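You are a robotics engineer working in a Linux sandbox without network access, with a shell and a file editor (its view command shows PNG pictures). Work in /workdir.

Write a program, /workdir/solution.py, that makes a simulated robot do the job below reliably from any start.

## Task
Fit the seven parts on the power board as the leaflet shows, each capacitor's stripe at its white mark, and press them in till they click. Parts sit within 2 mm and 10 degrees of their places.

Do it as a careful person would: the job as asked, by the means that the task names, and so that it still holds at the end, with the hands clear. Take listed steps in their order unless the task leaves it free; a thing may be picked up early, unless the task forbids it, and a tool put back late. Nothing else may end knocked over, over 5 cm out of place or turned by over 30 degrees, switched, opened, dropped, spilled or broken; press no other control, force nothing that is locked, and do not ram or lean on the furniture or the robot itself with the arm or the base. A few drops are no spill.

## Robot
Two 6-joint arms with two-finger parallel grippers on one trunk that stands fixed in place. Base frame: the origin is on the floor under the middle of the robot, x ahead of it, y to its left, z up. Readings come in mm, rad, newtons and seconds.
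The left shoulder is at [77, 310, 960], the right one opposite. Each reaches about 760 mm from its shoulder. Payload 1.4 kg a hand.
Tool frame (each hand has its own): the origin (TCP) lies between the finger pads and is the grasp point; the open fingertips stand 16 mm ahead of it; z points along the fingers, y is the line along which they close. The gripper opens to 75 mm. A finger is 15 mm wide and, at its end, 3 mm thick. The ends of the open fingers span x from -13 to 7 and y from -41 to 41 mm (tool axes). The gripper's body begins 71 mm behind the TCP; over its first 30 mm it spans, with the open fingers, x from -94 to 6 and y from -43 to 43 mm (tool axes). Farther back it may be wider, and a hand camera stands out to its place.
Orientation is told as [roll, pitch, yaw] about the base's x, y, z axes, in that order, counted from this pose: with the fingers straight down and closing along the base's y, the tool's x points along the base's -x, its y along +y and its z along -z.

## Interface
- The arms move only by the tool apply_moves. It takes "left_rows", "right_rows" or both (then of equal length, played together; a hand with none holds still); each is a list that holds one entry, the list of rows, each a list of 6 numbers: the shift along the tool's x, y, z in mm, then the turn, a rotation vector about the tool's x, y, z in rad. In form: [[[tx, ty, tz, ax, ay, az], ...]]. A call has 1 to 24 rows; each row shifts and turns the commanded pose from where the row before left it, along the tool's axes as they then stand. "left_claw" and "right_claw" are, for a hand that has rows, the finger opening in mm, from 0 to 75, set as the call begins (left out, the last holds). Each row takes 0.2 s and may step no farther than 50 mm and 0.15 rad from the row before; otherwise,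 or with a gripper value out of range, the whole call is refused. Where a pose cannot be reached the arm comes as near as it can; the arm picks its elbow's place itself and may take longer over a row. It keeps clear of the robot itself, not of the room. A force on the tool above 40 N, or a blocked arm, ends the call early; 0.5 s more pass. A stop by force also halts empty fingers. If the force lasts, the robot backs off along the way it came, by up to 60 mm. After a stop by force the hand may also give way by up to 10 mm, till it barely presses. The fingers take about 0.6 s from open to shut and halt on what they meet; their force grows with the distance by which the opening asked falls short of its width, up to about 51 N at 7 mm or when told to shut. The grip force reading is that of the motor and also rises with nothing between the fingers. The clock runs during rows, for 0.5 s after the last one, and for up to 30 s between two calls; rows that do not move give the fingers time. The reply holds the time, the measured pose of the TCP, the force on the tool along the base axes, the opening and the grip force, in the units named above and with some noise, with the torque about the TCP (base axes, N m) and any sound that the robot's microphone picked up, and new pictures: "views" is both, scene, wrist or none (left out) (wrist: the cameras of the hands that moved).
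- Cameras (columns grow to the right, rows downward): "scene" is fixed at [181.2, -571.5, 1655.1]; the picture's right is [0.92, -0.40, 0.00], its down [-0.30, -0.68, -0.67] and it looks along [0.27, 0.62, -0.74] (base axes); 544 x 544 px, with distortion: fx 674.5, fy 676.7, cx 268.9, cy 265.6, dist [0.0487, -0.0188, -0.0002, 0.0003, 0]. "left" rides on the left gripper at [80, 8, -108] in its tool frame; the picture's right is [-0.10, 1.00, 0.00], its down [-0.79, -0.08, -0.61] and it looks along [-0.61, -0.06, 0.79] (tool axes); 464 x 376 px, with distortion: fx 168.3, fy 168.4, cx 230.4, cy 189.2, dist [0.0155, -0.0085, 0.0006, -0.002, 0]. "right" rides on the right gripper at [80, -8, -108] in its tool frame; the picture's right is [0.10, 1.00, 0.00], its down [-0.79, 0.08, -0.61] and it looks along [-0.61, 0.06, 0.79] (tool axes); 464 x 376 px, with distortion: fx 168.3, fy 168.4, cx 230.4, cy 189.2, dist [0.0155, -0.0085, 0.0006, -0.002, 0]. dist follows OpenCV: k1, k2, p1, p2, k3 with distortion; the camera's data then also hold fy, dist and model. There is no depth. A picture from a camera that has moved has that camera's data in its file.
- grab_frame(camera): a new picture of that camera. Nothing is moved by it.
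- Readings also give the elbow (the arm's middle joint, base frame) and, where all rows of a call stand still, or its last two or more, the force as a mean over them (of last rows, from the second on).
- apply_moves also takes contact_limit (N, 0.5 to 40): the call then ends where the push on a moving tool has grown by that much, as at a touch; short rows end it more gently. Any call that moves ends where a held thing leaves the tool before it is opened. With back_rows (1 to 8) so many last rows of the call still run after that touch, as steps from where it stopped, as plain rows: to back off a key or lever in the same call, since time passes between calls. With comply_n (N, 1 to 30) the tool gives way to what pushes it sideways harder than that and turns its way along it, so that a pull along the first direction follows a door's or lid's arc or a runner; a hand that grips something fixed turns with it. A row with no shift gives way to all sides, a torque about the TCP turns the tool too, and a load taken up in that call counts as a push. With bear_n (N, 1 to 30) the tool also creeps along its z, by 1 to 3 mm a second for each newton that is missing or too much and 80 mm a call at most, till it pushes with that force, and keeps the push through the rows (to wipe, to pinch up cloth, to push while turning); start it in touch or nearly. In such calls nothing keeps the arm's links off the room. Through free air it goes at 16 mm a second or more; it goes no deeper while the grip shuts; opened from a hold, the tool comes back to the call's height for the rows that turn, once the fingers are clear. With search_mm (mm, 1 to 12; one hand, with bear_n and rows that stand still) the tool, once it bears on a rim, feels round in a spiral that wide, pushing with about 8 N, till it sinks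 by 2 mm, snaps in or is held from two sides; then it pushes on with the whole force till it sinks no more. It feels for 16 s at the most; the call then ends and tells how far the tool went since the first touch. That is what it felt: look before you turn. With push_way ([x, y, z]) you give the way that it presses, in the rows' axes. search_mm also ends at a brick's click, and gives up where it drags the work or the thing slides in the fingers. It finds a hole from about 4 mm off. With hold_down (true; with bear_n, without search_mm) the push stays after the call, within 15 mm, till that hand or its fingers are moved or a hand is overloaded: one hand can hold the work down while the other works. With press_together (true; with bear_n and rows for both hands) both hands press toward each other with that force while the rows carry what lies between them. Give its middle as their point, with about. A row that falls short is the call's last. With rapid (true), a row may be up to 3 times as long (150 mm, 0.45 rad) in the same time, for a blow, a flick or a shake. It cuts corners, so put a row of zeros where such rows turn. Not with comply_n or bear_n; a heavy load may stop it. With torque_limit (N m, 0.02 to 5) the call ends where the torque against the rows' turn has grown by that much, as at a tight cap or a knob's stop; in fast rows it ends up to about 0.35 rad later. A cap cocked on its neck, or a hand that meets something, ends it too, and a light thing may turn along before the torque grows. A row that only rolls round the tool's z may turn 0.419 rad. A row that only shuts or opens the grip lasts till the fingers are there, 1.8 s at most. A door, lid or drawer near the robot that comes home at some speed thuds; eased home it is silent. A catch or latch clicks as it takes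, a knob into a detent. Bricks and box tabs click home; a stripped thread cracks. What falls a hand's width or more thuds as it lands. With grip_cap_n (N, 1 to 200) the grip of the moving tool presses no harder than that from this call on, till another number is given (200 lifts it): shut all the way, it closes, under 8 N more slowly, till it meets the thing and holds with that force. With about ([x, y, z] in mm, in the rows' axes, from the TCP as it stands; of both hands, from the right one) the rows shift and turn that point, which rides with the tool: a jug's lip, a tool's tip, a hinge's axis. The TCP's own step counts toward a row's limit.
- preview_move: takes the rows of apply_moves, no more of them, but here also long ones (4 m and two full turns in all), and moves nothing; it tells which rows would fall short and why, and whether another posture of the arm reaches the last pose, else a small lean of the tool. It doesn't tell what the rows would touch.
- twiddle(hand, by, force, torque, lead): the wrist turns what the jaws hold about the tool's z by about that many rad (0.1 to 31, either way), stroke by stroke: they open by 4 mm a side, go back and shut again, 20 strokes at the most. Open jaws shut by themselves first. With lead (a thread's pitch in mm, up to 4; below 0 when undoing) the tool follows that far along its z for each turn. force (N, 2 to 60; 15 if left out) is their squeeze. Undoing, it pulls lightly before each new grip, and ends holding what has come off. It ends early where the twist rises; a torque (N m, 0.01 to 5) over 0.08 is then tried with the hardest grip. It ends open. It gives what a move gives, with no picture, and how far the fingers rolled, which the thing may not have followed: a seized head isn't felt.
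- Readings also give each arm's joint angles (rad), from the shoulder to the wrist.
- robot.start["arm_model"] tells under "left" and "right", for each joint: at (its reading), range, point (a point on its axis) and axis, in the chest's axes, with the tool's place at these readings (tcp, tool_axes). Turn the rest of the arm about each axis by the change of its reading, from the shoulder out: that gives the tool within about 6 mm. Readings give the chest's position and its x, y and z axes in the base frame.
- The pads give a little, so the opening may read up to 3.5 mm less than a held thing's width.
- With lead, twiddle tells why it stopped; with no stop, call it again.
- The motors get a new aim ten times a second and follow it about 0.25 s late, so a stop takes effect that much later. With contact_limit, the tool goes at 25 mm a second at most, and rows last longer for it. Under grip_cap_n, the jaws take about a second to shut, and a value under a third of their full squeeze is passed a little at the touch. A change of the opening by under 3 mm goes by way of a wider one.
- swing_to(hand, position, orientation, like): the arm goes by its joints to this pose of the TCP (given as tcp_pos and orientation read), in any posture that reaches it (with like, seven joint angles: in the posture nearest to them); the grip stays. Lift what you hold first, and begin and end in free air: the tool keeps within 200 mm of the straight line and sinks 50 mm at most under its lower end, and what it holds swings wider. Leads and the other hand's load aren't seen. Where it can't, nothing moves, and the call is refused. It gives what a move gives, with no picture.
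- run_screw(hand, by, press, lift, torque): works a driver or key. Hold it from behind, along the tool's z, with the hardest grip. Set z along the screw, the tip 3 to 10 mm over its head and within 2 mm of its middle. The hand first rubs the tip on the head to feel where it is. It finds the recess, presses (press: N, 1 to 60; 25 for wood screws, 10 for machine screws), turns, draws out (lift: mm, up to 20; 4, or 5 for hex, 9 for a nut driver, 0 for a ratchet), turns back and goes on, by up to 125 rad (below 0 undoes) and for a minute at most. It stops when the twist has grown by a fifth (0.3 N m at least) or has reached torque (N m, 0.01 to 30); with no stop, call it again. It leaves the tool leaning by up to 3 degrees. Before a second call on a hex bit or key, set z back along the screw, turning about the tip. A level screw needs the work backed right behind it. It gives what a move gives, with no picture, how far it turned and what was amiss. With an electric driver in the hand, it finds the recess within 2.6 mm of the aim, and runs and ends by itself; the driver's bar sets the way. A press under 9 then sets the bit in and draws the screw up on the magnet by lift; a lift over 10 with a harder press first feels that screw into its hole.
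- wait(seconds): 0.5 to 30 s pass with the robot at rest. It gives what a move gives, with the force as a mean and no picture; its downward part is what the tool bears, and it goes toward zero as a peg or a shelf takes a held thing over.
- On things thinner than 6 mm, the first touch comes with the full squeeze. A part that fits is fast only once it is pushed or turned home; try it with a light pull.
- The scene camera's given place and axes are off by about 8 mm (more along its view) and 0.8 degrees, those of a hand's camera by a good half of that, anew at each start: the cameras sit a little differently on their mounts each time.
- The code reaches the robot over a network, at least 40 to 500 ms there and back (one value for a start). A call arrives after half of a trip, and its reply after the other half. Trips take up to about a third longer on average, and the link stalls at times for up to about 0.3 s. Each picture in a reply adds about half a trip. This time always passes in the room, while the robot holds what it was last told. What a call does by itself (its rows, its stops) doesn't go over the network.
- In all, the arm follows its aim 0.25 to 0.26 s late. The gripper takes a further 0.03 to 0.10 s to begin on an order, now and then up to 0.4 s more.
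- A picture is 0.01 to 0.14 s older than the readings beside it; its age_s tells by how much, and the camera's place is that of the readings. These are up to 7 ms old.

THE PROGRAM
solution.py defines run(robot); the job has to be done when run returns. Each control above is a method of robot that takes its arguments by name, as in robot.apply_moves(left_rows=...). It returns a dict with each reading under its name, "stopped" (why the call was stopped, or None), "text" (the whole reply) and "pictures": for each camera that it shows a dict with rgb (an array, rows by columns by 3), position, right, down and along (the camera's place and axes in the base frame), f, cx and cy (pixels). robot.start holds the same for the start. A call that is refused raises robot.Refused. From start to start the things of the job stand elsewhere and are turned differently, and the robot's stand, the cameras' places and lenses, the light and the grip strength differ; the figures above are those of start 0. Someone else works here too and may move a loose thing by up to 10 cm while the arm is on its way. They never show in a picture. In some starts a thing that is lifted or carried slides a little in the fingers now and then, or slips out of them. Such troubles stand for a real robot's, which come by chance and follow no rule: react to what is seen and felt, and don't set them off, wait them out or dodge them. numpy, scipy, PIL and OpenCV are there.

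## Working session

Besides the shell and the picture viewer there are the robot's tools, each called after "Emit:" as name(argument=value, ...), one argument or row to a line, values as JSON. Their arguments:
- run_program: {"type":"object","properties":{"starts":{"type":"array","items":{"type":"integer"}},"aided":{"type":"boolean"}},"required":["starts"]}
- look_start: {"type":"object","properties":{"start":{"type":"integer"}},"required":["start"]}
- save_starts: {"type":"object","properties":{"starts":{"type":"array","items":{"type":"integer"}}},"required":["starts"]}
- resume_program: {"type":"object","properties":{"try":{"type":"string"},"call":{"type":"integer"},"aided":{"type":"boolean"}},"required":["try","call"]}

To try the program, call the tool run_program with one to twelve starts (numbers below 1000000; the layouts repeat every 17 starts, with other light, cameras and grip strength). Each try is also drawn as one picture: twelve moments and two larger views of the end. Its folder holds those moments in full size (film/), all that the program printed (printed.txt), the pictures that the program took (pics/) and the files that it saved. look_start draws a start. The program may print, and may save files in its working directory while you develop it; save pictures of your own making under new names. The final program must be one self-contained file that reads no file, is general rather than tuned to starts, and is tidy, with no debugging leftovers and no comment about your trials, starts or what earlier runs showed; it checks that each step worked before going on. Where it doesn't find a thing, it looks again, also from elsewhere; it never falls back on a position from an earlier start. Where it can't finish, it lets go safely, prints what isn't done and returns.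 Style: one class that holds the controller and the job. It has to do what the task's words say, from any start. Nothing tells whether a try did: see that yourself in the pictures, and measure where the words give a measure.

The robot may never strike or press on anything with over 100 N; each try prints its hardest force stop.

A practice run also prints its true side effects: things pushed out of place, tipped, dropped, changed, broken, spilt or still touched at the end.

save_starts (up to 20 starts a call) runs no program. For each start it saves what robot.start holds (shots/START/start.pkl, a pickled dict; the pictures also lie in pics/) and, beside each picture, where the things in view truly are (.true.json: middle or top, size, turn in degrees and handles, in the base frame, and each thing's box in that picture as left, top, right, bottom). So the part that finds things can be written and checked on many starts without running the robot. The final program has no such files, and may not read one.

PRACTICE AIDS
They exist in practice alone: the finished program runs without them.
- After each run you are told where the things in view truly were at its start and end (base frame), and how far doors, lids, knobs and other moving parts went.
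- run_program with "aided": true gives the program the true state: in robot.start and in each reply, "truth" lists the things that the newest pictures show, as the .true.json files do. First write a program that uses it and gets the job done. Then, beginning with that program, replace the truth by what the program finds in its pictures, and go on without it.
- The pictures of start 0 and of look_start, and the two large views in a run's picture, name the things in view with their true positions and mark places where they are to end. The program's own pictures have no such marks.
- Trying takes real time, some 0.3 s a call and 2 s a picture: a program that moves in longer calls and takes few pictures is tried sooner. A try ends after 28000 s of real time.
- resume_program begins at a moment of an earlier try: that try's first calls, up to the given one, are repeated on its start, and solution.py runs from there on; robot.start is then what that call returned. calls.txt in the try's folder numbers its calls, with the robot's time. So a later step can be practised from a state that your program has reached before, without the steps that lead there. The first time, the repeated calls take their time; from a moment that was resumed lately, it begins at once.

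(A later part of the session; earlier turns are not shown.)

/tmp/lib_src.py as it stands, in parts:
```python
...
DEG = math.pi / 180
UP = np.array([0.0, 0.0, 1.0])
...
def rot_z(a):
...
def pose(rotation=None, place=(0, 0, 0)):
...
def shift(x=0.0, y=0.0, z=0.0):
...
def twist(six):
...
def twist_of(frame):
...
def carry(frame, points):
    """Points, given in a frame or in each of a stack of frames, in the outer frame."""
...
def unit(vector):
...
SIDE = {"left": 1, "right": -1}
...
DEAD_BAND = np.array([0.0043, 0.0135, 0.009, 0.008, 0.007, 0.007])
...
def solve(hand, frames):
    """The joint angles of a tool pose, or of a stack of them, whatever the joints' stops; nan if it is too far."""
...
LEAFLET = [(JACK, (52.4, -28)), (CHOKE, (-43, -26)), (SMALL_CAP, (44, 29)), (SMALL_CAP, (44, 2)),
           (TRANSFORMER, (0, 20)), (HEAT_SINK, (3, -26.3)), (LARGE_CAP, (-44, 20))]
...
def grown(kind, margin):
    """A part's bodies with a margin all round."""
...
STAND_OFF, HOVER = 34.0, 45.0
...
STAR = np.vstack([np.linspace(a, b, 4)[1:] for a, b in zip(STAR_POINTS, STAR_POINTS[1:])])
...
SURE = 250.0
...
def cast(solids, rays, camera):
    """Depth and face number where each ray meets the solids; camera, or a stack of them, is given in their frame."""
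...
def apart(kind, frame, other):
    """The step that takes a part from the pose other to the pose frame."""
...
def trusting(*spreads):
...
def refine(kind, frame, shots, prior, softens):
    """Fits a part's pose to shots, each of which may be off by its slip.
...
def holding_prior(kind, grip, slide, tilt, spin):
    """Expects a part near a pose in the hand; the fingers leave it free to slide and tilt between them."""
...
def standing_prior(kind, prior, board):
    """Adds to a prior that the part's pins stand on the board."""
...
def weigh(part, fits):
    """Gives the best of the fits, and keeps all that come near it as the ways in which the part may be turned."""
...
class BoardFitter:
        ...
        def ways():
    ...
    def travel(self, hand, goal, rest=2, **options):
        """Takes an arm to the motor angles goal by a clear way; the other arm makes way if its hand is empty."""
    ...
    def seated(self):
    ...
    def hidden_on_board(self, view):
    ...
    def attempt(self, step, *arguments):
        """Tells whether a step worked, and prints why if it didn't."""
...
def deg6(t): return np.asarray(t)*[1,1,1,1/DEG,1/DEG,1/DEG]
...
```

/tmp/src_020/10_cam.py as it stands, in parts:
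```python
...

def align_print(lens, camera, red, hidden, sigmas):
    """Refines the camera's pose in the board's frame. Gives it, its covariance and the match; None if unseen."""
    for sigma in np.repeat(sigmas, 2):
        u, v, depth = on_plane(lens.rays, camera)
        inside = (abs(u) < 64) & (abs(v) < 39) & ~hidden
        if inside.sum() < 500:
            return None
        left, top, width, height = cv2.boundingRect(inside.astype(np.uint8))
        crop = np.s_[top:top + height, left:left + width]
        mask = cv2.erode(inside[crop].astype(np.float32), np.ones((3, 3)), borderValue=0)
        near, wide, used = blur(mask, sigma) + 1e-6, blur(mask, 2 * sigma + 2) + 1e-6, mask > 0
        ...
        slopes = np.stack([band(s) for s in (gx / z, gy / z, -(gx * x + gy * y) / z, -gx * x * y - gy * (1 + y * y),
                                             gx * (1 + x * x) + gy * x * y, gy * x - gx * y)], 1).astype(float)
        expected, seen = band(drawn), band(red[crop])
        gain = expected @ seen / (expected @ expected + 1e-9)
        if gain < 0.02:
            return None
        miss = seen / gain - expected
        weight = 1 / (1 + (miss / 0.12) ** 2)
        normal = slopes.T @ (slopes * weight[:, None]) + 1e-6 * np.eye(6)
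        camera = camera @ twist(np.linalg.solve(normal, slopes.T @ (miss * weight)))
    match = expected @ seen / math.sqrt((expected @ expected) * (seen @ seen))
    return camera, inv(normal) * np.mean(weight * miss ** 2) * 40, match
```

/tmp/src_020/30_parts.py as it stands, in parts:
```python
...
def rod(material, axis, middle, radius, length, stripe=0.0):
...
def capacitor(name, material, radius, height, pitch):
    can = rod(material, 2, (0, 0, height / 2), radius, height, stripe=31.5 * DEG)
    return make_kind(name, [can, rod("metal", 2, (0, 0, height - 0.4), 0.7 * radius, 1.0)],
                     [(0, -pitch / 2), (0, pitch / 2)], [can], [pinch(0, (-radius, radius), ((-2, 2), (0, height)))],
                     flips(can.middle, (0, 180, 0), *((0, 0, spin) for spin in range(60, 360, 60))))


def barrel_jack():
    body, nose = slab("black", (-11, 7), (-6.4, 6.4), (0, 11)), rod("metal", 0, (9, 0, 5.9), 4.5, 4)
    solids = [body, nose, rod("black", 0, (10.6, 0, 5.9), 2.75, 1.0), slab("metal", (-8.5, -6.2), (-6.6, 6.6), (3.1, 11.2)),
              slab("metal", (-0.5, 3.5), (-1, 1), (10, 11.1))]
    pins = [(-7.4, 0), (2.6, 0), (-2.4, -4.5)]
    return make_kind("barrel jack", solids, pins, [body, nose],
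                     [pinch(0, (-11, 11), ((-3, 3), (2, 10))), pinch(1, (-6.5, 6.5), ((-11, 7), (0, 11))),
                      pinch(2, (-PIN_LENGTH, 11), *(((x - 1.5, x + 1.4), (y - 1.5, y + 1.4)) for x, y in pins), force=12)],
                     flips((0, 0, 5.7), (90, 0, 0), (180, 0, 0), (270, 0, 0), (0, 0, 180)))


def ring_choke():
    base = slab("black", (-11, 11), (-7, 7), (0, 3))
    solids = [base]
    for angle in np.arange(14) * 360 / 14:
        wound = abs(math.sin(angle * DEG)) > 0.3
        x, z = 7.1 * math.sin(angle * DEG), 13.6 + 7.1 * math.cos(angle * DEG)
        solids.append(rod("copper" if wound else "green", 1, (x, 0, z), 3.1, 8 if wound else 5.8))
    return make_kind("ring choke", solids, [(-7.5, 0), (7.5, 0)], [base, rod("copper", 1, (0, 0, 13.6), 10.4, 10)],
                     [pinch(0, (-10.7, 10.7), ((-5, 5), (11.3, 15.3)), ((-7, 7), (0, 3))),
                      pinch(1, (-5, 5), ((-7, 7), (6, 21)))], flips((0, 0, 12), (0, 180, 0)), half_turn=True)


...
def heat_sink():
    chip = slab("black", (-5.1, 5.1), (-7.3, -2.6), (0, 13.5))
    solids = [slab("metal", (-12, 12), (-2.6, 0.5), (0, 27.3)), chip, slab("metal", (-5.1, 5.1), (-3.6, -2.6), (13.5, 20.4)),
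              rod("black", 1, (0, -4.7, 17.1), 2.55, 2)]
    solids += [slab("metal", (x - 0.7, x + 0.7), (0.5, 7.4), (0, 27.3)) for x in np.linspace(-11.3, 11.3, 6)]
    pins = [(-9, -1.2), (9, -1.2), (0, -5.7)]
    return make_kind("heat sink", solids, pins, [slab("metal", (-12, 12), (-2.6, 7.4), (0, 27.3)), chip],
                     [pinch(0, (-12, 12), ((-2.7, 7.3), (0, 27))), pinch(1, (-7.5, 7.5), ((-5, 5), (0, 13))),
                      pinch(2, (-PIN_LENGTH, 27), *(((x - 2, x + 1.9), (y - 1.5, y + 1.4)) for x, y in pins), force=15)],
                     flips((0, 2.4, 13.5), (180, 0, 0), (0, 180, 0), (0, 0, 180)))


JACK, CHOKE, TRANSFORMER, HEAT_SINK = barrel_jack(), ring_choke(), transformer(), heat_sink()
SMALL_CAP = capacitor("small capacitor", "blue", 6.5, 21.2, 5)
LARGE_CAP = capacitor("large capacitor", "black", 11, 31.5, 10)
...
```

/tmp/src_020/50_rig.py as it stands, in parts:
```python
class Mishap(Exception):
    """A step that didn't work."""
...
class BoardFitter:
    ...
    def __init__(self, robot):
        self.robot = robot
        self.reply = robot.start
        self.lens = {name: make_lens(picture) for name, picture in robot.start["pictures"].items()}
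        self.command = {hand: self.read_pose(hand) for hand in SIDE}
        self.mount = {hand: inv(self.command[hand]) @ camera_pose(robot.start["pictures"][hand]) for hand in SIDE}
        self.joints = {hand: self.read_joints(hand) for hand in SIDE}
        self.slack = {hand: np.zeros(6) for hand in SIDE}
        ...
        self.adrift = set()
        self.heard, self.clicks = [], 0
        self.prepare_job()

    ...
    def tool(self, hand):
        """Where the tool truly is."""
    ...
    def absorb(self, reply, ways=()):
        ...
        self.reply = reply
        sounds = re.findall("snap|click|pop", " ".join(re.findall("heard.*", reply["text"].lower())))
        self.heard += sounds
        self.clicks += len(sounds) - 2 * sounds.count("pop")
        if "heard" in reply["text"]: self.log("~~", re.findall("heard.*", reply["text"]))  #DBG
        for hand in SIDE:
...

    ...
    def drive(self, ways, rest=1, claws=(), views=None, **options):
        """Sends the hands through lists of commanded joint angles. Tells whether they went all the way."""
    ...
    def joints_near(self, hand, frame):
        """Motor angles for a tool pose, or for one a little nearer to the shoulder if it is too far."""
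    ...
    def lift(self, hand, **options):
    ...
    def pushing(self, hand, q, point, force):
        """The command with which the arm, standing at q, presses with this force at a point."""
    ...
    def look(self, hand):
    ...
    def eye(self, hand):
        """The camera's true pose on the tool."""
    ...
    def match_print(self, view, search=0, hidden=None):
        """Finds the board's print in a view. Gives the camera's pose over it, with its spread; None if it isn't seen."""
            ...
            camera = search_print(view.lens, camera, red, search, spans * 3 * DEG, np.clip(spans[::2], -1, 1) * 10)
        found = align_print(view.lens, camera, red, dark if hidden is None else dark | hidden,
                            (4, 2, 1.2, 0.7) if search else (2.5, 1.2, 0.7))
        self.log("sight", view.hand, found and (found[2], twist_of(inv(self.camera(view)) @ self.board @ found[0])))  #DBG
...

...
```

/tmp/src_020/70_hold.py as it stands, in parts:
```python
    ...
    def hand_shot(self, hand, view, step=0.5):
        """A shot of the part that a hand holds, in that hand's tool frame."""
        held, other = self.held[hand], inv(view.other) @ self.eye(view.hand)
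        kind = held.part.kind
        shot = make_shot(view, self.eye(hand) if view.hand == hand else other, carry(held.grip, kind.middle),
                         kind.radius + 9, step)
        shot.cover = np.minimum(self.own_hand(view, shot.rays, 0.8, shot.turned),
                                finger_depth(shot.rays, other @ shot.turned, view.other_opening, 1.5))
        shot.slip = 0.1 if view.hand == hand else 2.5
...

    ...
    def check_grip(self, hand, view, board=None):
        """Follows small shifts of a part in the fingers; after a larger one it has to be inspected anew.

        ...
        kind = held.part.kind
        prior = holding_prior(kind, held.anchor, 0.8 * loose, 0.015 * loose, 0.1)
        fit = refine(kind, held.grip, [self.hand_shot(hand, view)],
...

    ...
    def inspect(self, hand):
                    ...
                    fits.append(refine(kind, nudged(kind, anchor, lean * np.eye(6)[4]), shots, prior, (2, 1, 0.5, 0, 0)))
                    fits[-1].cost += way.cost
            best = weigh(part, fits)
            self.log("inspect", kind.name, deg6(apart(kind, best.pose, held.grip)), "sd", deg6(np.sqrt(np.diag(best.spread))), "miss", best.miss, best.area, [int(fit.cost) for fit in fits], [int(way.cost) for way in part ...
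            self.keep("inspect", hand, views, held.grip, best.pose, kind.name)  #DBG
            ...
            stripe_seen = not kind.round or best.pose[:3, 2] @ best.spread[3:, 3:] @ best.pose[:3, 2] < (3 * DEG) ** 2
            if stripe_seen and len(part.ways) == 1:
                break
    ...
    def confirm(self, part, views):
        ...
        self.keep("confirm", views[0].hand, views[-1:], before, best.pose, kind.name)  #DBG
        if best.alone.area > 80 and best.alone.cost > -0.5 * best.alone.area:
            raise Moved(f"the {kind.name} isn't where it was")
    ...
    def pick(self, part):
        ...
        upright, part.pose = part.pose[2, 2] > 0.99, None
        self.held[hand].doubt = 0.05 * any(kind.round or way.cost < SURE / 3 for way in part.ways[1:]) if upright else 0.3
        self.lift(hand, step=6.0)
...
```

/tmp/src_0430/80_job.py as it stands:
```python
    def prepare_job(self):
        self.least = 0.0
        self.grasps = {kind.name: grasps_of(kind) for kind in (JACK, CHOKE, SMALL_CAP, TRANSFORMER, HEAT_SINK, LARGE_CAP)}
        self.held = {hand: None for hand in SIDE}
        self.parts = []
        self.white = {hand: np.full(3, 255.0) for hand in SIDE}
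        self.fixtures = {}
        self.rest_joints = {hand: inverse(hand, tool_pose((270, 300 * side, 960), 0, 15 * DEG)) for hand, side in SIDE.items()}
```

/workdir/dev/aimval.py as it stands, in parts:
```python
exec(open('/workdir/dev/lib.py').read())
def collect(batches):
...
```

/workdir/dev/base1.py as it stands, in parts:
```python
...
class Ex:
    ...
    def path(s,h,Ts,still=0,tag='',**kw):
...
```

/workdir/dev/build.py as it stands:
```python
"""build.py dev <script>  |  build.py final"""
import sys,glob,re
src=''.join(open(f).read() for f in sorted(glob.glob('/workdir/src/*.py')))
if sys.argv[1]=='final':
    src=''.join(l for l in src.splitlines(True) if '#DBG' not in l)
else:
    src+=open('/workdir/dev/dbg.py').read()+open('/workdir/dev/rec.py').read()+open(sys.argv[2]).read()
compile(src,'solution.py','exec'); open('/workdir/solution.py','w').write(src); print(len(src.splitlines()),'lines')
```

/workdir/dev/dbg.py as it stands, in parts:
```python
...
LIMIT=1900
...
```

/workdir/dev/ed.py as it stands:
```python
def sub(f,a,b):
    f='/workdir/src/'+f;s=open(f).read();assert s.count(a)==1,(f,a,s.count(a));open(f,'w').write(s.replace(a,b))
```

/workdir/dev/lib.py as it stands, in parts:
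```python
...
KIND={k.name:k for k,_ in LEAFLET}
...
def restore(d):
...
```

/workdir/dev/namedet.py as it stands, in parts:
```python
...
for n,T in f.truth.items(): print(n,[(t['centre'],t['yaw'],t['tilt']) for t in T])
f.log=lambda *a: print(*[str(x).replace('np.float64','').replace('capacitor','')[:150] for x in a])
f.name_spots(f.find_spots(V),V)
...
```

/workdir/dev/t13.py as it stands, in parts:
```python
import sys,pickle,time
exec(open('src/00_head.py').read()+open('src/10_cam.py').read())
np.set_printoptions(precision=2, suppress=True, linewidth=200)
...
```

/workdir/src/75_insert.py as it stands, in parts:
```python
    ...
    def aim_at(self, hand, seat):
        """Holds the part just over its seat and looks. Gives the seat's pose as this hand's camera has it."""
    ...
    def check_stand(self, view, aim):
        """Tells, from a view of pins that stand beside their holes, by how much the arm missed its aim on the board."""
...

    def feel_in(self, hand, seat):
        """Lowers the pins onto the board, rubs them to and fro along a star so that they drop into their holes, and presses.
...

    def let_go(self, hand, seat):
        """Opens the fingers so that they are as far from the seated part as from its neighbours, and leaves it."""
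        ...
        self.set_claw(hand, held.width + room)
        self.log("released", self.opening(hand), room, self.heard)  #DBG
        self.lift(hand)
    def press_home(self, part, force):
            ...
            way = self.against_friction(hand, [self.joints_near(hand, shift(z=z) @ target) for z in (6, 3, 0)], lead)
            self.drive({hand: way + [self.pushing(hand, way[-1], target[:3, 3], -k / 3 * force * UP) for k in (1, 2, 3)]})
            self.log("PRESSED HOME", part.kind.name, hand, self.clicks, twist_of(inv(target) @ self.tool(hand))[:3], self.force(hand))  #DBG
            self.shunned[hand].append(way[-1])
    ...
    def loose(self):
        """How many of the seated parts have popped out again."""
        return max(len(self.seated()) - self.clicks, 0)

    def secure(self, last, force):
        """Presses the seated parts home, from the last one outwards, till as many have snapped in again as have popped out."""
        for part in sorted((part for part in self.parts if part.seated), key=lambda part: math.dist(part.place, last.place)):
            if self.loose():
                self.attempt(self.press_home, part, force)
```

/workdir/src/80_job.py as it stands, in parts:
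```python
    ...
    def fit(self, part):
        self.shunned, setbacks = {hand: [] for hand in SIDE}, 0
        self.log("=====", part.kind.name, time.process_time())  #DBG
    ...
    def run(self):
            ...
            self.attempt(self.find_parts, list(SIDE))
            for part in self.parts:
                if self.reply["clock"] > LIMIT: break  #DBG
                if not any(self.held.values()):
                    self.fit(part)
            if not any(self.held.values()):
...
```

```bash
cd /workdir; awk '/===== heat/{p=1} /===== large/{p=0} p' runs/020_start1782/out.txt | grep -v "approach\|MODE\|sight\|closing" | sed 's/np.float64//g; s/ sd \[[^]]*\]//' | cut -c1-215 | head -50; awk '/===== ring/{p=1} /PICK ring/{p=0} p' runs/020_start1782/out.txt | sed 's/np.float64//g' | cut -c1-200 | head -20
```

```text
719 ===== heat sink 67.84
719 PICK heat sink left 6.82 pass 24.00 58.48 [-0.06  0.02 -1.  ]
723 confirm heat sink [ 1.66  0.11 -0.44 -0.95 -0.78  0.77] miss 0.14 0.07 1013 -2461.90 [0, 238] vs [4.  4.5 0.1] yaw 77/76 tilt 108/108
727 confirm heat sink [-0.17 -0.05  0.09 -0.04  0.19 -0.28] miss 0.10 0.05 1153 -2083.94 [0, 238] vs [3.8 4.5 0.2] yaw 77/76 tilt 108/108
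732 closed left 23.30 24 54.50 [-0.5 -0.6  0.5]
747 inspect heat sink [ 1.63 -0.12 -0.07  0.08 -0.49  0.74] miss 0.08 3067 [-1761, -1710, -649, -1688, -634] [0, 51] [-0.11  0.52 -3.34] vs [3.4 0.4 1.1] yaw -23/-22 tilt 53/54
764 inspect heat sink [ 0.18  0.01 -0.57 -0.27  3.26 -0.56] miss 0.10 3224 [-1856, -1567, -461, -1369, -215] [0] [ 0.87 -0.05  0.81] vs [5.1 3.5 2.6] yaw 166/164 tilt 159/159
764 PLAN heat sink left 5.69 ('pass', (24.0), (41.944), array([1.58])) 88.43582007269492
773 grip left heat sink [-1.41  0.31 -0.13  0.05  0.01  0.14] miss 0.06 1029 -654.09 vs [5.4 4.5 1.4] yaw -7/-8 tilt 61/60
777 offered heat sink [-0.34  1.99 -0.67 -0.12 -0.34 -0.37] lined [ 1.12 -2.87  1.32] miss 0.10 630 -635.76
780 offered heat sink [-0.21  2.17 -0.99  0.01 -0.68  0.08] lined [ 1.1  -2.8   1.38] miss 0.12 1437 -1439.69
786 closed right 23.00 24 54.30 [-0.5 -0.1 -0.5]
802 inspect heat sink [-0.01  0.6  -0.2  -0.09  0.5  -0.01] miss 0.11 4076 [-2946, -1037, -2254, -903] [0] [ 1.91 -0.58  0.45] vs [4.4 4.4 0.7] yaw 14/13 tilt 85/85
802 PLAN heat sink right 2.07 seat 55.571698794872106
806 ~~ ['heard: thud']
806 !! drive ['heard: thud', 'stopped in row 14 (right hand): the held thing left the tool; the commanded pose is now the measured one']
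807 anchor left {'right'} [-0.1  -0.3   0.02  0.    0.    0.  ] 
808 anchor right set() [ 0.3  -0.14 -0.09  0.04 -0.    0.1 ] 
808 !!! the heat sink slipped out of the right hand
850 spot [384.  -8. 799.] []
850 spot [462. -56. 799.] []
850 spot [386.  20. 799.] []
850 spot [402.97  67.19 799.  ] []
869 spot [222. 156. 772.] []
877 anchor left {'right'} [-0.33 -0.09  0.16  0.04 -0.    0.2 ] 
878 anchor right set() [ 0.   -0.1   0.    0.1  -0.   -0.06] 
878 !!! the left arm has no clear way
888 spot [222. 180. 772.] []
900 block left 1.15 [329.35 241.04 760.  ] -105.00
920 block left 1.13 [330.03 239.01 760.  ] -106.00
920   again [('heat sink', -1459, (0.22)), ('heat sink', -1518, (0.18))] [[1.0, 1.0, 2.0], [0.0, 0.0, 0.0], [0.0, 0.0, 0.0], [0.0, 0.0, 0.0]]
920 spot [460. 126. 772.] [('heat sink', -1518, (0.18), 1709), ('heat sink', -1500, (0.18), 1905), ('heat sink', -1469, (0.19), 1703), ('heat sink', -1400, (0.21), 1827)]
920 NAMED heat sink vs [4.8 5.  5.3] yaw -156/27 tilt 95/90 [0, 17, 49, 118]
920 PICK heat sink left 10.22 pass 24.00 30.42 [ 0.13 -0.31 -0.94]
932 confirm heat sink [ 0.41 -2.25 -3.92  2.55  1.5   2.35] miss 0.14 0.09 998 -2802.41 [0, 15, 80, 122] vs [5.3 2.8 1.3] yaw -154/27 tilt 92/90
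936 confirm heat sink [-0.1  -0.8  -1.05  1.76 -0.35  0.62] miss 0.11 0.09 1232 -3038.61 [0, 15, 80, 122] vs [5.3 2.  0.2] yaw -153/27 tilt 90/90
945 closed left 22.90 24 55.20 [-1.4  0.2  2.3]
958 inspect heat sink [ -4.58   0.1   -1.95   0.85 173.27   0.17] miss 0.30 3992 [-889, -982, -1286, -2066, -1674, -803, -1251] [0] [-5.44  1.62  5.3 ] vs [4.4 0.7 4.5] yaw 158/-23 tilt 46/126
958 PLAN heat sink left 8.68 ('pass', (15.0), (31.111281292110206), array([1.])) 61.96474430475121
968 grip left heat sink [ 1.51  0.32  0.56  0.32  0.52 -0.04] miss 0.16 1317 -574.54 vs [4.7 4.4 1.3] yaw -45/133 tilt 111/62
974 offered heat sink [-0.03 -0.12 -0.68  0.08  0.46  0.01] lined [5.34 0.65 1.92] miss 0.17 538 -137.74
978 offered heat sink [ 0.1  -0.31 -0.63  0.39  0.47  0.15] lined [5.4  0.67 1.84] miss 0.17 1196 -305.67
984 closed right 9.00 15.00 56.90 [-0.6 -0.5  1.2]
987 !!! the right hand's fingers missed the heat sink
1008 inspect heat sink [   4.15   -0.77    3.27  -27.65    0.15 -176.75] miss 0.21 3390 [-2279, -2040, -2357, -1727] [0, 78] [ 2.18 -1.75 -4.46] vs [ 3.9 -1.4  2. ] yaw 1/0 tilt 149/143
1024 inspect heat sink [ 0.96  0.46 -2.14  0.18  5.98 -0.84] miss 0.06 4295 [-2403, -2245, -1084, -1966, -990] [0, 157] [-0.87 -0.    2.04] vs [5.2 2.5 0.3] yaw 165/164 tilt 21/22
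1036 inspect heat sink [ 0.57  0.02 -0.21  0.39  1.59  0.21] miss 0.14 2893 [-1659, -1186, -1503, -1235, -1378] [0, 155] [ 0.78 -0.6  -0.54] vs [6.3 1.4 1.5] yaw 35/35 tilt 122/124
1051 inspect heat sink [-0.91  0.14  0.91  0.13 -1.95 -0.21] miss 0.08 4402 [-3113, -2381, -1871, -2605, -1640] [0] [ 1.89 -1.37 -2.29] vs [6.8 0.7 1.1] yaw 115/111 tilt 81/81
1051 PLAN heat sink left 7.24 ('pass', (15.0), (38.18266227357474), array([3.1])) 8.479507666738343
1056 grip left heat sink [ 0.05 -0.06 -0.35  0.12  0.62  0.11] miss 0.06 1489 -512.99 vs [ 5.2  4.9 -1.1] yaw 158/156 tilt 46/47
198 ===== ring choke 25.93
213 block left 1.33 [327.42 241.56 760.  ] -105.00
225 block left 1.30 [327.42 241.56 760.  ] -105.00
225 spot [368. 164. 772.] [('heat sink', -3890, (0.09), 5782), ('heat sink', -3660, (0.11), 5520), ('heat sink', -2815, (0.26), 5654), ('heat sink', -2674, (0.28), 5744)]
225 NAMED heat sink vs [2.3 4.4 0.6] yaw 77/76 tilt 109/108 [0, 230]
225 spot [328. 268. 784.] [('transformer', -3679, (0.14), 3269), ('transformer', -3634, (0.14), 3274), ('ring choke', -1917, (0.63), 2138)]
225 NAMED transformer vs [2.4 3.9 1.1] yaw -105/-106 tilt 1/0 [0, 45]
225 spot [326. 290. 772.] []
225 spot [362. 138. 772.] []
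225 spot [328. 312. 772.] []
225 spot [348. 282. 772.] []
225 spot [330. 334. 772.] []
225 spot [364.  86. 772.] []
225 spot [328. 268. 784.] []
242 spot [354. 136. 772.] []
242 spot [362. -28. 772.] [('ring choke', -32, (0.11), 225), ('ring choke', -25, (0.14), 240)]
242 spot [362.  12. 772.] []
242 spot [ 532. -428.  772.] []
242 spot [ 536. -450.  772.] []
313 spot [250. 266. 784.] [('ring choke', -1896, (0.18), 3206), ('ring choke', -1292, (0.34), 3122), ('ring choke', -1210, (0.36), 3145), ('ring choke', -1095, (0.37), 3356)]
```

```bash
cd /workdir; cat > /tmp/e1.py <<'E'
import sys;sys.path.insert(0,'/workdir/dev')
from ed import sub
import re
# models
sub('30_parts.py','''    can = rod(material, 2, (0, 0, height / 2), radius, height, stripe=31.5 * DEG)''','''    can = rod(material, 2, (0, 0, height / 2), radius - 0.15, height, stripe=31.5 * DEG)''')
sub('30_parts.py','6.5, 21.2, 5)','6.5, 20.9, 5)')
sub('30_parts.py','(-11, 11), (-7, 7), (0, 3))\n    solids','(-10.7, 10.7), (-6.7, 6.7), (0, 3))\n    solids')
sub('30_parts.py','(-12, 12), (-2.6, 0.5)','(-12.3, 12.3), (-2.6, 0.5)')
sub('30_parts.py','-11.3, 11.3, 6','-11.6, 11.6, 6')
sub('30_parts.py','(-6.4, 6.4), (0, 11))','(-6.3, 6.3), (0.2, 11))')
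s=open('src/30_parts.py').read().replace('27.3','27.5');open('src/30_parts.py','w').write(s)
# sounds
sub('50_rig.py','self.heard, self.clicks = [], 0','self.snaps = self.pops = 0')
sub('50_rig.py','''        sounds = re.findall("snap|click|pop", " ".join(re.findall("heard.*", reply["text"].lower())))
        self.heard += sounds
        self.clicks += len(sounds) - 2 * sounds.count("pop")
''','''        sounds = " ".join(re.findall("heard.*", reply["text"].lower()))
        self.snaps += sounds.count("snap") + sounds.count("click")
        self.pops += sounds.count("pop")
''')
s=open('src/75_insert.py').read()
a=s.index('    def feel_in');b=s.index('    def let_go')
s=s[:a]+'''    def rubbing(self, hand, seat):
        """Commands that lower the pins onto the board, rub them to and fro along a star and, with the last two, press."""
        held = self.held[hand]
        tips = held.part.kind.tips
        wiggle = min(0.45 / norm(tips - tips.mean(0), axis=1).max(), 3 * DEG)
        star = STAR @ rot_z(self.chance.uniform(0, 2 * math.pi))
        rows = [(z * UP, 0, np.zeros(3)) for z in np.linspace(12, 3, 6)]
        rows += [(2.5 * way + 3 * UP, wiggle * math.sin(1.37 * k), 0.45 * way - 1.5 * UP)
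                 for k, way in enumerate(star, 1 - len(star))]
        rows += [(np.zeros(3), 0, -push * UP) for push in (3.5, 5)]
        play = self.unknowns[hand][12:18]
        aims, commands, side = [self.joints[hand] + play * self.slack[hand]], [], np.zeros(6)
        for place, yaw, force in rows:
            aims.append(self.joints_near(hand, seat @ pose(rot_z(yaw), place) @ inv(held.grip)) + play * self.slack[hand])
            side = np.clip(side + (aims[-1] - aims[-2]) / 0.001, -1, 1)
            commands.append(self.pushing(hand, aims[-1], seat[:3, 3], seat[:3, :3] @ force) + (DEAD_BAND - play) * side)
        return commands

    def press(self, hand, point, forces):
        """Presses down at a point with these forces in turn, from where the arm stands."""
        q = self.joints[hand]
        self.drive({hand: [self.pushing(hand, q, point, -force * UP) for force in forces]}, 0)

    def feel_in(self, hand, seat):
        """Rubs till the pins drop into their holes and the part clicks, and presses. Gives the view from before the pressing."""
        commands, snaps = self.rubbing(hand, seat), self.snaps
        for stretch in np.array_split(commands[:-2], 4):
            if self.snaps == snaps:
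                self.drive({hand: stretch}, 0)
        view = self.look(hand)
        self.log("  rubbed", deg6(twist_of(inv(seat) @ self.tool(hand) @ self.held[hand].grip)), self.force(hand), "snap" * (self.snaps - snaps))  #DBG
        self.drive({hand: commands[-2:]}, 0)
        if self.snaps == snaps and (self.tool(hand) @ self.held[hand].grip)[2, 3] < seat[2, 3] + 0.3:
            self.press(hand, seat[:3, 3], (8, 11, 14))
        self.log("  pressed", deg6(twist_of(inv(seat) @ self.tool(hand) @ self.held[hand].grip)), self.force(hand), "snap" * (self.snaps - snaps))  #DBG
        return view

    def insert(self, hand, seat):
        held = self.held[hand]
        part = held.part
        self.travel(hand, self.joints_near(hand, shift(z=HOVER) @ self.board @ seat @ inv(held.grip)))
        try:
            frame, lag, snaps = self.aim_at(hand, seat), np.zeros(3), self.snaps
            for count in range(6):
                x, y, spin = max(count - 1, 0) * self.chance.normal(0, (0.25, 0.25, 0.6 * DEG))
                aside = pose(rot_z(spin), (x, y, 0))
                self.log("CYCLE", part.kind.name, count, aside[:3, 3], lag)  #DBG
                view = self.feel_in(hand, frame @ aside @ pose(None, -lag))
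                if self.snaps > snaps:
                    self.press(hand, frame[:3, 3], (4, 2.5))
                    return self.let_go(hand, seat)
                lag = np.clip(lag + 0.6 * self.check_stand(view, seat @ aside), -6, 6)
            held.doubt, part.ways = 1.0, [Record(turn=turned, cost=0.0) for turned in [np.eye(4)] + part.kind.twins]
            self.shunned[hand].append(self.joints[hand])
            raise Mishap(f"the {part.kind.name} doesn't go into its holes")
        except Mishap:
            self.lift(hand)
            raise

'''+s[b:]
s=s.replace('room, self.heard)','room, self.snaps, self.pops)').replace('self.clicks, twist_of','self.snaps - self.pops, twist_of')
s=s.replace('for k in (1, 2, 3)]})','for k in (1, 2, 3)]})\n            self.press(hand, target[:3, 3], (4, 1.5, 0))')
s=s.replace('len(self.seated()) - self.clicks, 0','len(self.seated()) + self.pops - self.snaps, 0')
a=s.index('    def secure')
s=s[:a]+'''    def secure(self, last, force):
        """Presses the seated parts home, from the last one touched outwards, till all that popped out have clicked again."""
        suspects, pops = [], None
        for _ in range(14):
            if self.pops != pops:
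                suspects = sorted((part for part in self.parts if part.seated), key=lambda part: math.dist(part.place, last.place))
            if not (self.loose() and suspects):
                break
            last, pops = suspects.pop(0), self.pops
            self.attempt(self.press_home, last, force)

'''
open('src/75_insert.py','w').write(s)
sub('70_hold.py','0.8 * loose, 0.015 * loose, 0.1)','0.8 * loose, 0.015 * loose, 0.0)')
sub('70_hold.py','0.05 * any(kind.round or way.cost < SURE / 3 for way in part.ways[1:]) if upright else 0.3','0.05 * (kind.round or any(way.cost < SURE / 3 for way in part.ways[1:])) if upright else 0.3')
sub('70_hold.py','''                    fits[-1].cost += way.cost
            best = weigh(part, fits)
''','''                    fits[-1].way = way
            clarity = min(0.18 / min(fits, key=lambda fit: fit.cost).miss, 1) ** 2
            for fit in fits:
                fit.cost = clarity * fit.cost + fit.way.cost
            best = weigh(part, fits)
''')
sub('70_hold.py','if stripe_seen and len(part.ways) == 1:','if stripe_seen and clarity > 0.45 and len(part.ways) == 1:')
E
python3 /tmp/e1.py; grep -n "heard\|clicks" src/*.py; python3 - <<'E'
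import glob,re,numpy as np
r=[]
for f in sorted(glob.glob('/workdir/runs/0[12][0-9]*/out.txt')):
    n=0
    for l in open(f):
        if ' PICK ' in l: n=0
        m=re.match(r'\d+ confirm (\D+) \[([^]]*)\]',l)
        if m:
            n+=1
            d=np.linalg.norm([float(x) for x in m[2].split()][:3])
            if n==2: r.append((round(d,1),f[14:27],l[:4]))
print(len(r),sorted(r)[-8:])
E
```

```text
src/50_rig.py:65:        sounds = " ".join(re.findall("heard.*", reply["text"].lower()))
src/50_rig.py:68:        if "heard" in reply["text"]: self.log("~~", re.findall("heard.*", reply["text"]))  #DBG
src/75_insert.py:53:        """Rubs till the pins drop into their holes and the part clicks, and presses. Gives the view from before the pressing."""
218 [(np.float64(1.9), '012_start16/o', '257 '), (np.float64(2.0), '017_start1754', '827 '), (np.float64(2.0), '020_start1775', '1201'), (np.float64(2.1), '016_start1734', '1259'), (np.float64(2.3), '017_start1760', '829 '), (np.float64(2.6), '020_start1769', '746 '), (np.float64(6.7), '016_start1734', '548 '), (np.float64(16.2), '020_start1775', '256 ')]
```

```bash
cd /workdir; cat > /tmp/v6.py <<'E'
exec(open('/workdir/dev/lib.py').read())
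A=pickle.load(open('/tmp/aims.pkl','rb'));F={}
import collections
R=collections.defaultdict(list)
for a in A:
    if a.d not in F: F={a.d:restore(a.d)}
    f=F[a.d];k=a.k;hand=k[4];v=k[5][0];v.lens=f.lens[hand];kind=KIND[k[8]]
    f.unknowns,f.board=dict(a.before[0]),a.before[1]
    for i,p in enumerate(f.parts):
        p.seated=i<a.step;p.pose=f.board@shift(*p.place)
    grip=k[7];f.held={h:None for h in SIDE};f.held[hand]=Record(part=f.parts[a.step],grip=grip);f.joints[hand]=v.q;f.slack[hand]=v.slack
    logs=[];f.log=lambda *x:logs.append(x)
    seen=f.match_print(v,hidden=f.hidden_on_board(v))
    c=(0,0,(kind.height-5)/2);place=np.r_[LEAFLET[a.step][1],0]
    kin=inv(f.board)@f.camera(v);pr=seen.on_board if seen else kin
    true=rot_z(90*DEG)@np.r_[a.true,a.z]+place
    def err(cam):
        e=carry(cam@inv(f.eye(hand))@grip,c)-true;r=unit(true-cam[:3,3]);return norm(np.cross(e,r)),e@r
    R[a.what,max(a.step,4)].append([*err(kin),*err(pr),bool(seen),logs[0][2][0] if logs[0][2] else 0])
print('kin across, along; print across, along; seen')
for key in sorted(R): x=np.array(R[key]);print(key,len(x),np.sqrt((x[:,:4]**2).mean(0)),x[:,4].mean().round(2),np.percentile(x[:,5],[0,10,25,50]))
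E
OMP_NUM_THREADS=1 timeout 250 python3 /tmp/v6.py
cat > /tmp/e2.py <<'E'
import sys;sys.path.insert(0,'/workdir/dev')
from ed import sub
sub('10_cam.py','''def align_print(lens, camera, red, hidden, sigmas):
    """Refines the camera's pose in the board's frame. Gives it, its covariance and the match; None if unseen."""
''','''def align_print(lens, guess, trust, red, hidden, sigmas):
    """Refines a guess at the camera's pose in the board's frame. Gives it, its covariance and the match; None if unseen."""
    camera = guess
''')
sub('10_cam.py','''        normal = slopes.T @ (slopes * weight[:, None]) + 1e-6 * np.eye(6)
        camera = camera @ twist(np.linalg.solve(normal, slopes.T @ (miss * weight)))
''','''        weight /= 40 * np.mean(weight * miss ** 2)
        normal = slopes.T @ (slopes * weight[:, None]) + 1e-5 * np.eye(6)
        camera = camera @ twist(np.linalg.solve(normal + trust, slopes.T @ (miss * weight) + trust @ twist_of(inv(camera) @ guess)))
''')
sub('10_cam.py','inv(normal) * np.mean(weight * miss ** 2) * 40, match','inv(normal), match')
sub('50_rig.py','''        found = align_print(view.lens, camera, red, dark if hidden is None else dark | hidden,
                            (4, 2, 1.2, 0.7) if search else (2.5, 1.2, 0.7))''','''        found = align_print(view.lens, camera, trusting(1.5, 1.5, 1.5, 0.012, 0.012, 0.012) * (not search), red,
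                            dark if hidden is None else dark | hidden, (4, 2, 1.2, 0.7) if search else (2.5, 1.2, 0.7))''')
sub('70_hold.py','''        if best.alone.area > 80 and best.alone.cost > -0.5 * best.alone.area:''','''        wanders = len(views) > 1 and norm(apart(kind, best.pose, before)[:3]) > 5
        if wanders or best.alone.area > 80 and best.alone.cost > -0.5 * best.alone.area:''')
E
python3 /tmp/e2.py; OMP_NUM_THREADS=1 timeout 250 python3 /tmp/v6.py; grep -n "match_print\|sight_board\|align_print" src/*.py
```

```text
kin across, along; print across, along; seen
('aim', 4) 61 [1.17 1.54 0.79 1.67] 0.98 [0.   0.87 0.9  0.92]
('aim', 5) 12 [1.08 1.58 0.88 1.32] 0.58 [0.59 0.73 0.79 0.88]
('aim', 6) 15 [1.69 3.13 1.37 3.02] 0.67 [0.53 0.6  0.76 0.85]
('stand', 4) 33 [1.22 3.54 1.21 3.78] 1.0 [0.86 0.87 0.9  0.92]
('stand', 5) 6 [1.41 1.58 1.   2.06] 0.5 [0.26 0.45 0.63 0.72]
('stand', 6) 39 [2.7  3.03 2.68 3.04] 0.15 [0. 0. 0. 0.]
kin across, along; print across, along; seen
('aim', 4) 61 [1.17 1.54 0.78 1.62] 0.98 [0.   0.87 0.9  0.92]
('aim', 5) 12 [1.08 1.58 0.75 1.47] 0.92 [0.58 0.73 0.79 0.87]
('aim', 6) 15 [1.69 3.13 1.13 3.09] 0.87 [0.51 0.6  0.76 0.84]
('stand', 4) 33 [1.22 3.54 1.17 3.54] 1.0 [0.86 0.87 0.9  0.92]
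('stand', 5) 6 [1.41 1.58 0.83 1.58] 1.0 [0.62 0.64 0.69 0.84]
('stand', 6) 39 [2.7  3.03 2.52 3.06] 0.54 [0.   0.   0.   0.65]
src/10_cam.py:138:def align_print(lens, guess, trust, red, hidden, sigmas):
src/50_rig.py:208:    def match_print(self, view, search=0, hidden=None):
src/50_rig.py:217:        found = align_print(view.lens, camera, trusting(1.5, 1.5, 1.5, 0.012, 0.012, 0.012) * (not search), red,
src/50_rig.py:227:    def sight_board(self, view, search=0, hidden=None):
src/50_rig.py:229:        seen = self.match_print(view, search, hidden)
src/65_survey.py:98:                    if self.sight_board(view, 30 if not self.sightings else 60):
src/65_survey.py:134:                        self.sight_board(views[-1], 30 if known < 4 else 15)
src/75_insert.py:12:        seen = self.sight_board(view, hidden=self.hidden_on_board(view))
src/75_insert.py:19:        seen = self.match_print(view, hidden=self.hidden_on_board(view))
```

```bash
cd /workdir; cat > /tmp/v7.py <<'E'
exec(open('/workdir/dev/lib.py').read())
A=pickle.load(open('/tmp/aims.pkl','rb'));F={}
import collections
R=collections.defaultdict(list)
for a in A:
    if a.d not in F: F={a.d:restore(a.d)}
    f=F[a.d];k=a.k;hand=k[4];v=k[5][0];v.lens=f.lens[hand];kind=KIND[k[8]];f.keep=lambda *a:None
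    f.unknowns,f.board=dict(a.before[0]),a.before[1]
    for i,p in enumerate(f.parts):
        p.seated=i<a.step;p.pose=f.board@shift(*p.place)
    if a.what=='aim': held=Record(part=f.parts[a.step],grip=k[6],anchor=k[6])
    f.held={h:None for h in SIDE};f.held[hand]=held;f.joints[hand]=v.q;f.slack[hand]=v.slack
    seen=f.match_print(v,hidden=f.hidden_on_board(v))
    c=(0,0,(kind.height-5)/2);place=np.r_[LEAFLET[a.step][1],0]
    kin=inv(f.board)@f.camera(v);pr=seen.on_board if seen else kin
    true=rot_z(90*DEG)@np.r_[a.true,a.z]+place
    def err(grip):
        P=pr@inv(f.eye(hand))@grip
        e=carry(P,c)-true;r=unit(true-pr[:3,3]);return norm(np.cross(e,r)),e@r,np.degrees(np.arccos(P[2,2]))-a.tilt
    logs=[];f.log=lambda *x:logs.append(x);bad=0
    try:
        if a.what=='aim': f.check_grip(hand,v)
        else: f.check_stand(v,shift(*place))
    except Mishap: bad=1
    if a.tilt>90: continue
    miss=[l[5] for l in logs if l[0]=='grip']
    R[a.what,a.step==6].append([*err(held.anchor),*err(held.grip),bad])
    if len(sys.argv)>1 and a.step==6: print(a.d[-4:],a.what,int(k[1]),np.array(err(held.anchor)),np.array(err(held.grip)),a.tilt,np.round(miss,2),bool(seen),bad)
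print('anchor across, along, tilt; after; bad')
for key in sorted(R): x=np.array(R[key]);print(key,len(x),np.sqrt((x[:,:6]**2).mean(0)),x[:,6].sum())
E
OMP_NUM_THREADS=1 timeout 250 python3 /tmp/v7.py
cat > /tmp/e3.py <<'E'
import sys;sys.path.insert(0,'/workdir/dev')
from ed import sub
sub('70_hold.py','''        kind = held.part.kind
        prior = holding_prior(kind, held.anchor, 0.8 * loose, 0.015 * loose, 0.0)
        fit = refine(kind, held.grip, [self.hand_shot(hand, view)],
                     prior if board is None else standing_prior(kind, prior, board), (1, 0.5, 0, 0))
''','''        kind, shot = held.part.kind, self.hand_shot(hand, view)
        for neighbour, frame in self.seated():
            depth = cast(grown(neighbour, 2.0), shot.rays, inv(frame) @ self.camera(view) @ shot.turned)[0]
            shot.cover = np.minimum(shot.cover, depth)
        prior = holding_prior(kind, held.anchor, 0.8 * loose, 0.015 * loose, 0.0)
        fit = refine(kind, held.grip, [shot], prior if board is None else standing_prior(kind, prior, board), (1, 0.5, 0, 0))
''')
E
python3 /tmp/e3.py; OMP_NUM_THREADS=1 timeout 250 python3 /tmp/v7.py v
```

```text
anchor across, along, tilt; after; bad
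('aim', False) 72 [0.9  1.57 0.93 0.71 1.42 0.88] 0.0
('aim', True) 15 [0.94 3.91 0.91 1.09 2.93 0.66] 0.0
('stand', False) 31 [0.88 2.34 0.81 0.74 2.2  0.85] 0.0
('stand', True) 39 [2.07 4.47 0.65 2.44 2.58 1.73] 0.0
1768 aim 1182 [0.51 6.08 0.22] [0.92 4.52 0.3 ] 0 [0.06] True 0
1768 stand 1192 [ 0.28  4.85 -0.2 ] [ 0.72 -0.67  0.4 ] 1 [0.05] False 0
1769 aim 762 [0.63 5.09 0.07] [0.84 3.94 0.39] 0 [0.04] True 0
1769 stand 774 [0.56 4.72 0.05] [ 0.75  3.57 -0.09] 1 [] True 0
1769 stand 786 [ 0.65  3.44 -0.1 ] [ 0.34 -1.54  0.22] 1 [0.05] True 0
1770 aim 743 [ 0.85  6.93 -0.42] [1.11 5.8  0.03] 1 [0.06] True 0
1770 stand 755 [1.04 6.8  1.27] [2.17 1.72 6.5 ] 0 [0.34] True 0
1770 stand 768 [0.57 6.47 0.92] [3.   3.93 2.3 ] 0 [0.1] True 0
1770 stand 780 [ 0.96  6.41 -0.8 ] [ 4.77  6.15 -0.48] 2 [0.1] False 0
1770 stand 790 [ 0.82  6.49 -0.65] [ 0.07 -0.19  0.31] 4 [0.21] True 0
1771 aim 541 [ 0.46  3.54 -2.75] [ 0.55  1.42 -1.55] 3 [0.06] True 0
1772 aim 634 [ 0.9   2.94 -0.75] [0.87 1.51 0.47] 1 [0.07] True 0
1775 aim 1219 [ 1.23  6.26 -0.64] [ 1.84  5.17 -0.18] 1 [0.04] True 0
1775 stand 1231 [1.06 6.   0.65] [1.21 1.   1.97] 1 [0.06] False 0
1775 stand 1243 [0.94 5.57 0.61] [ 0.48 -0.41  2.13] 1 [0.05] False 0
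1775 stand 1256 [2.05 5.75 0.51] [ 1.4  -0.05  2.1 ] 1 [0.06] False 0
1776 aim 786 [0.36 4.48 0.12] [0.49 3.64 0.46] 1 [0.07] True 0
1776 stand 799 [0.92 4.69 0.26] [1.16 3.86 0.09] 1 [] True 0
1776 stand 814 [0.86 4.68 0.52] [0.87 3.84 0.34] 1 [] True 0
1776 stand 824 [0.96 4.05 0.2 ] [ 1.07 -0.43 -0.3 ] 1 [0.08] True 0
1776 stand 838 [1.12 3.83 0.58] [ 1.45 -0.24  0.26] 1 [0.08] True 0
1776 stand 851 [0.81 3.92 0.1 ] [ 0.68 -0.71 -0.3 ] 1 [0.08] True 0
1777 aim 705 [0.79 3.67 0.14] [0.69 1.61 0.61] 0 [0.06] True 0
1777 stand 718 [1.4  3.85 0.1 ] [ 1.85  0.79 -1.73] 2 [0.06] False 0
1777 stand 728 [0.62 3.67 0.34] [ 0.07 -1.51 -0.88] 5 [0.06] True 0
1777 stand 740 [0.48 3.78 0.71] [ 1.09 -0.61 -1.21] 3 [0.06] False 0
1777 stand 751 [0.43 3.39 0.61] [ 0.61 -1.92 -0.43] 5 [0.06] True 0
1777 stand 761 [0.62 3.68 0.43] [ 0.73 -0.76 -1.07] 3 [0.06] True 0
1777 stand 772 [ 1.05  4.43 -0.08] [ 0.83 -0.43 -1.17] 5 [0.06] True 0
1777 stand 784 [ 1.39  4.28 -0.63] [ 2.09  0.67 -2.19] 5 [0.06] False 0
1777 stand 795 [ 1.13  4.22 -0.22] [ 0.92 -0.45 -0.93] 4 [0.06] True 0
1777 aim 830 [ 0.58 -0.35 -0.41] [ 0.7  -1.83 -0.19] 1 [0.07] True 0
1777 stand 841 [1.04 1.06 0.38] [ 1.37 -0.4   2.12] 0 [0.05] False 0
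1779 aim 698 [1.18 2.04 1.25] [0.25 0.92 0.6 ] 0 [0.08] True 0
1779 stand 710 [2.14 3.49 1.01] [2.85 2.02 1.17] 1 [0.07] False 0
1779 stand 721 [1.24 3.1  2.04] [ 0.41 -1.7   0.26] 3 [0.09] True 0
1779 stand 734 [2.77 3.1  0.88] [2.69 0.65 1.22] 2 [0.07] False 0
1779 stand 748 [4.06 5.17 1.08] [ 4.33  3.51 -0.14] 3 [0.07] False 0
1779 aim 792 [1.19 3.02 0.6 ] [0.85 1.61 0.72] 1 [0.09] True 0
1779 stand 803 [ 0.99  3.54 -0.22] [ 0.66  2.12 -0.26] 1 [] True 0
1779 stand 815 [4.1  5.33 0.43] [ 4.29  2.33 -0.62] 2 [0.05] False 0
1779 stand 826 [ 2.09  3.92 -0.05] [ 2.4   1.41 -1.35] 3 [0.08] False 0
1779 stand 838 [0.56 3.06 0.5 ] [ 0.35 -1.8  -0.32] 1 [0.08] True 0
1779 stand 851 [0.89 2.5  0.74] [ 0.51 -2.33 -1.48] 2 [0.08] True 0
1779 stand 862 [ 4.43  5.48 -0.31] [ 4.53  3.74 -0.64] 3 [0.08] False 0
1779 stand 875 [0.13 3.09 0.19] [ 0.3  -1.37 -0.17] 1 [0.09] False 0
1779 stand 886 [ 8.25  7.39 -0.15] [8.54 7.92 0.16] 2 [0.08] False 0
1779 aim 923 [2.03 3.05 0.44] [2.13 1.87 0.72] 1 [0.07] False 0
1779 stand 933 [0.17 1.8  0.25] [ 0.4  -1.65 -0.22] 1 [0.09] False 0
1779 stand 946 [0.84 3.98 1.01] [ 0.82 -1.76 -1.32] 2 [0.09] True 0
1781 aim 835 [ 0.76 -0.04 -0.75] [ 1.05 -0.01 -0.94] 1 [0.08] True 0
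1782 aim 1200 [ 0.62  0.99 -0.36] [ 1.12  1.26 -0.15] 1 [0.06] True 0
1782 stand 1212 [1.01 0.23 0.18] [ 0.99 -1.78  1.27] 0 [0.07] False 0
1783 aim 874 [ 0.67  0.76 -0.76] [ 1.33  0.1  -0.32] 1 [0.09] False 0
anchor across, along, tilt; after; bad
('aim', False) 72 [0.9  1.57 0.93 0.71 1.43 0.89] 0.0
('aim', True) 15 [0.94 3.91 0.91 1.09 2.93 0.63] 0.0
('stand', False) 31 [0.88 2.34 0.81 0.75 2.23 0.78] 0.0
('stand', True) 39 [2.06 4.49 0.65 2.35 2.48 1.52] 0.0
```

```bash
cd /workdir; cat > /tmp/e4.py <<'E'
import sys;sys.path.insert(0,'/workdir/dev')
from ed import sub
sub('80_job.py','''            for part in self.parts:
                if self.reply["clock"] > LIMIT: break  #DBG
                if not any(self.held.values()):
''','''            for part in self.parts * 2:
                if self.reply["clock"] > LIMIT: break  #DBG
                if not (part.seated or any(self.held.values())):
''')
sub('80_job.py','self.shunned, setbacks = {hand: [] for hand in SIDE}, 0','self.shunned, setbacks, part.searches = {hand: [] for hand in SIDE}, 0, 0')
E
python3 /tmp/e4.py; sed -i 's/^LIMIT=.*/LIMIT=2600/' dev/dbg.py; python3 dev/build.py dev dev/p9.py; (OMP_NUM_THREADS=1 POP=heat timeout 500 python3 dev/sim.py 10 & OMP_NUM_THREADS=1 SLIPS="ring:board smal:any" timeout 500 python3 dev/sim.py 5; wait) | tail -30
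```

```text
2733 lines
All seven parts sit in the board.
Not pressed home: 1 of the parts in the board popped up and didn't click again.
10 305 calls 78 pics clock 815 cpu 36 snapped 7 [(470, 'HIT', 'left heat sink', np.float64(-1.7)), (485, 'HIT', 'left ring choke', np.float64(-1.3)), (486, 'HIT', 'left ring choke', np.float64(-2.2)), (496, 'HIT', 'left transformer', np.float64(-1.4)), (497, 'HIT', 'left transformer', np.float64(-2.5)), (497, 'HIT', 'left holder', np.float64(-0.8)), (498, 'HIT', 'left transformer', np.float64(-3.5)), (498, 'HIT', 'left holder', np.float64(-4.8)), (512, 'HIT', 'right barrel jack', np.float64(-1.6)), (512, 'HIT', 'right holder', np.float64(-5.4)), (513, 'HIT', 'right barrel jack', np.float64(-2.7)), (513, 'HIT', 'right holder', np.float64(-13.6))]
Setback: the ring choke slipped out of the right hand.
Setback: the small capacitor slipped out of the left hand.
All seven parts sit in the board.
5 336 calls 121 pics clock 962 cpu 58 snapped 7 [(218, 'DROP', 'barrel jack', 4, [265.0, -328.0, 776.0]), (275, 'HIT', 'right holder', np.float64(-1.2)), (354, 'SLIP', 'ring choke', [436.0, 137.0, 0.0], 791.0), (508, 'SLIP', 'small capacitor', [301.0, -83.0, 0.0], 760.0), (833, 'HIT', 'right table', np.float64(-13.6)), (833, 'HIT', 'right holder', np.float64(-6.3))]
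```

```bash
cd /workdir; awk '$1>=800 && $1<=840' /tmp/f/start5/out.txt | cut -c1-200
```

```text
801 sight right (np.float32(0.9918849), array([ 0.07, -0.22,  0.1 , -0.  , -0.  , -0.  ]))
801 grip right heat sink [-0.07  0.05  0.14 -0.1  -0.12 -0.01] miss 0.02 1255 -1305.95 [-0.85  0.46  1.9   0.09 -0.29  0.24]
801 CYCLE heat sink 0 [-0. -0.  0.] [0. 0. 0.]
814   rubbed [-0.8  -1.47 -1.87 -0.74 -0.09  0.71] [0.2 0.4 0. ] 
817   pressed [-0.95 -1.71 -1.98 -0.8  -0.05  0.74] [0.2 0.4 0. ] 
817 sight right (np.float32(0.9956131), array([-0.24,  0.24, -0.14, -0.  ,  0.  ,  0.  ]))
817 stand heat sink before [-0.77 -1.57 -1.44 -0.79  0.04  0.75] after [-0.77 -1.57 -1.44 -0.79  0.04  0.75] True
817 CYCLE heat sink 1 [-0.  0.  0.] [-0.46 -0.94  0.  ]
831   rubbed [-0.33 -5.87 -1.7  -1.22  0.01 -0.48] [0.2 0.4 0. ] 
834   pressed [ 29.74 -47.55 -58.36 -11.54  -5.97   0.07] [0.2 0.4 0. ] 
834 sight right (np.float32(0.9349991), array([-0.56,  0.39, -1.15, -0.  ,  0.  , -0.  ]))
834 stand heat sink before [ 0.74 -5.81 -0.65 -1.23 -0.03 -0.43] after [ 0.74 -5.81 -0.65 -1.23 -0.03 -0.43] True
834 CYCLE heat sink 2 [0.22 0.25 0.  ] [-0.02 -4.43  0.  ]
```

```bash
cd /workdir; df -h . | tail -1; du -sh runs; rm -rf /tmp/src_021; cp -r src /tmp/src_021; tail -12 solution.py
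```

```text
/dev/vda        252G  6.3G   75G   8% /
3.2G	runs
    def __getattr__(s,name):
        def call(**k):
            _trim(0); r=getattr(s.robot,name)(**k); s.put(name,k,r); return r
        return call

def run(robot):
    watchdog(4200)
    f=BoardFitter(Tape(robot))
    try: f.run()
    except Exception:
        import traceback; f.log(traceback.format_exc()); print(traceback.format_exc()[-400:])
    import resource; f.log('END',time.process_time(),f.robot.n,resource.getrusage(0).ru_maxrss//1024,'MB')
```

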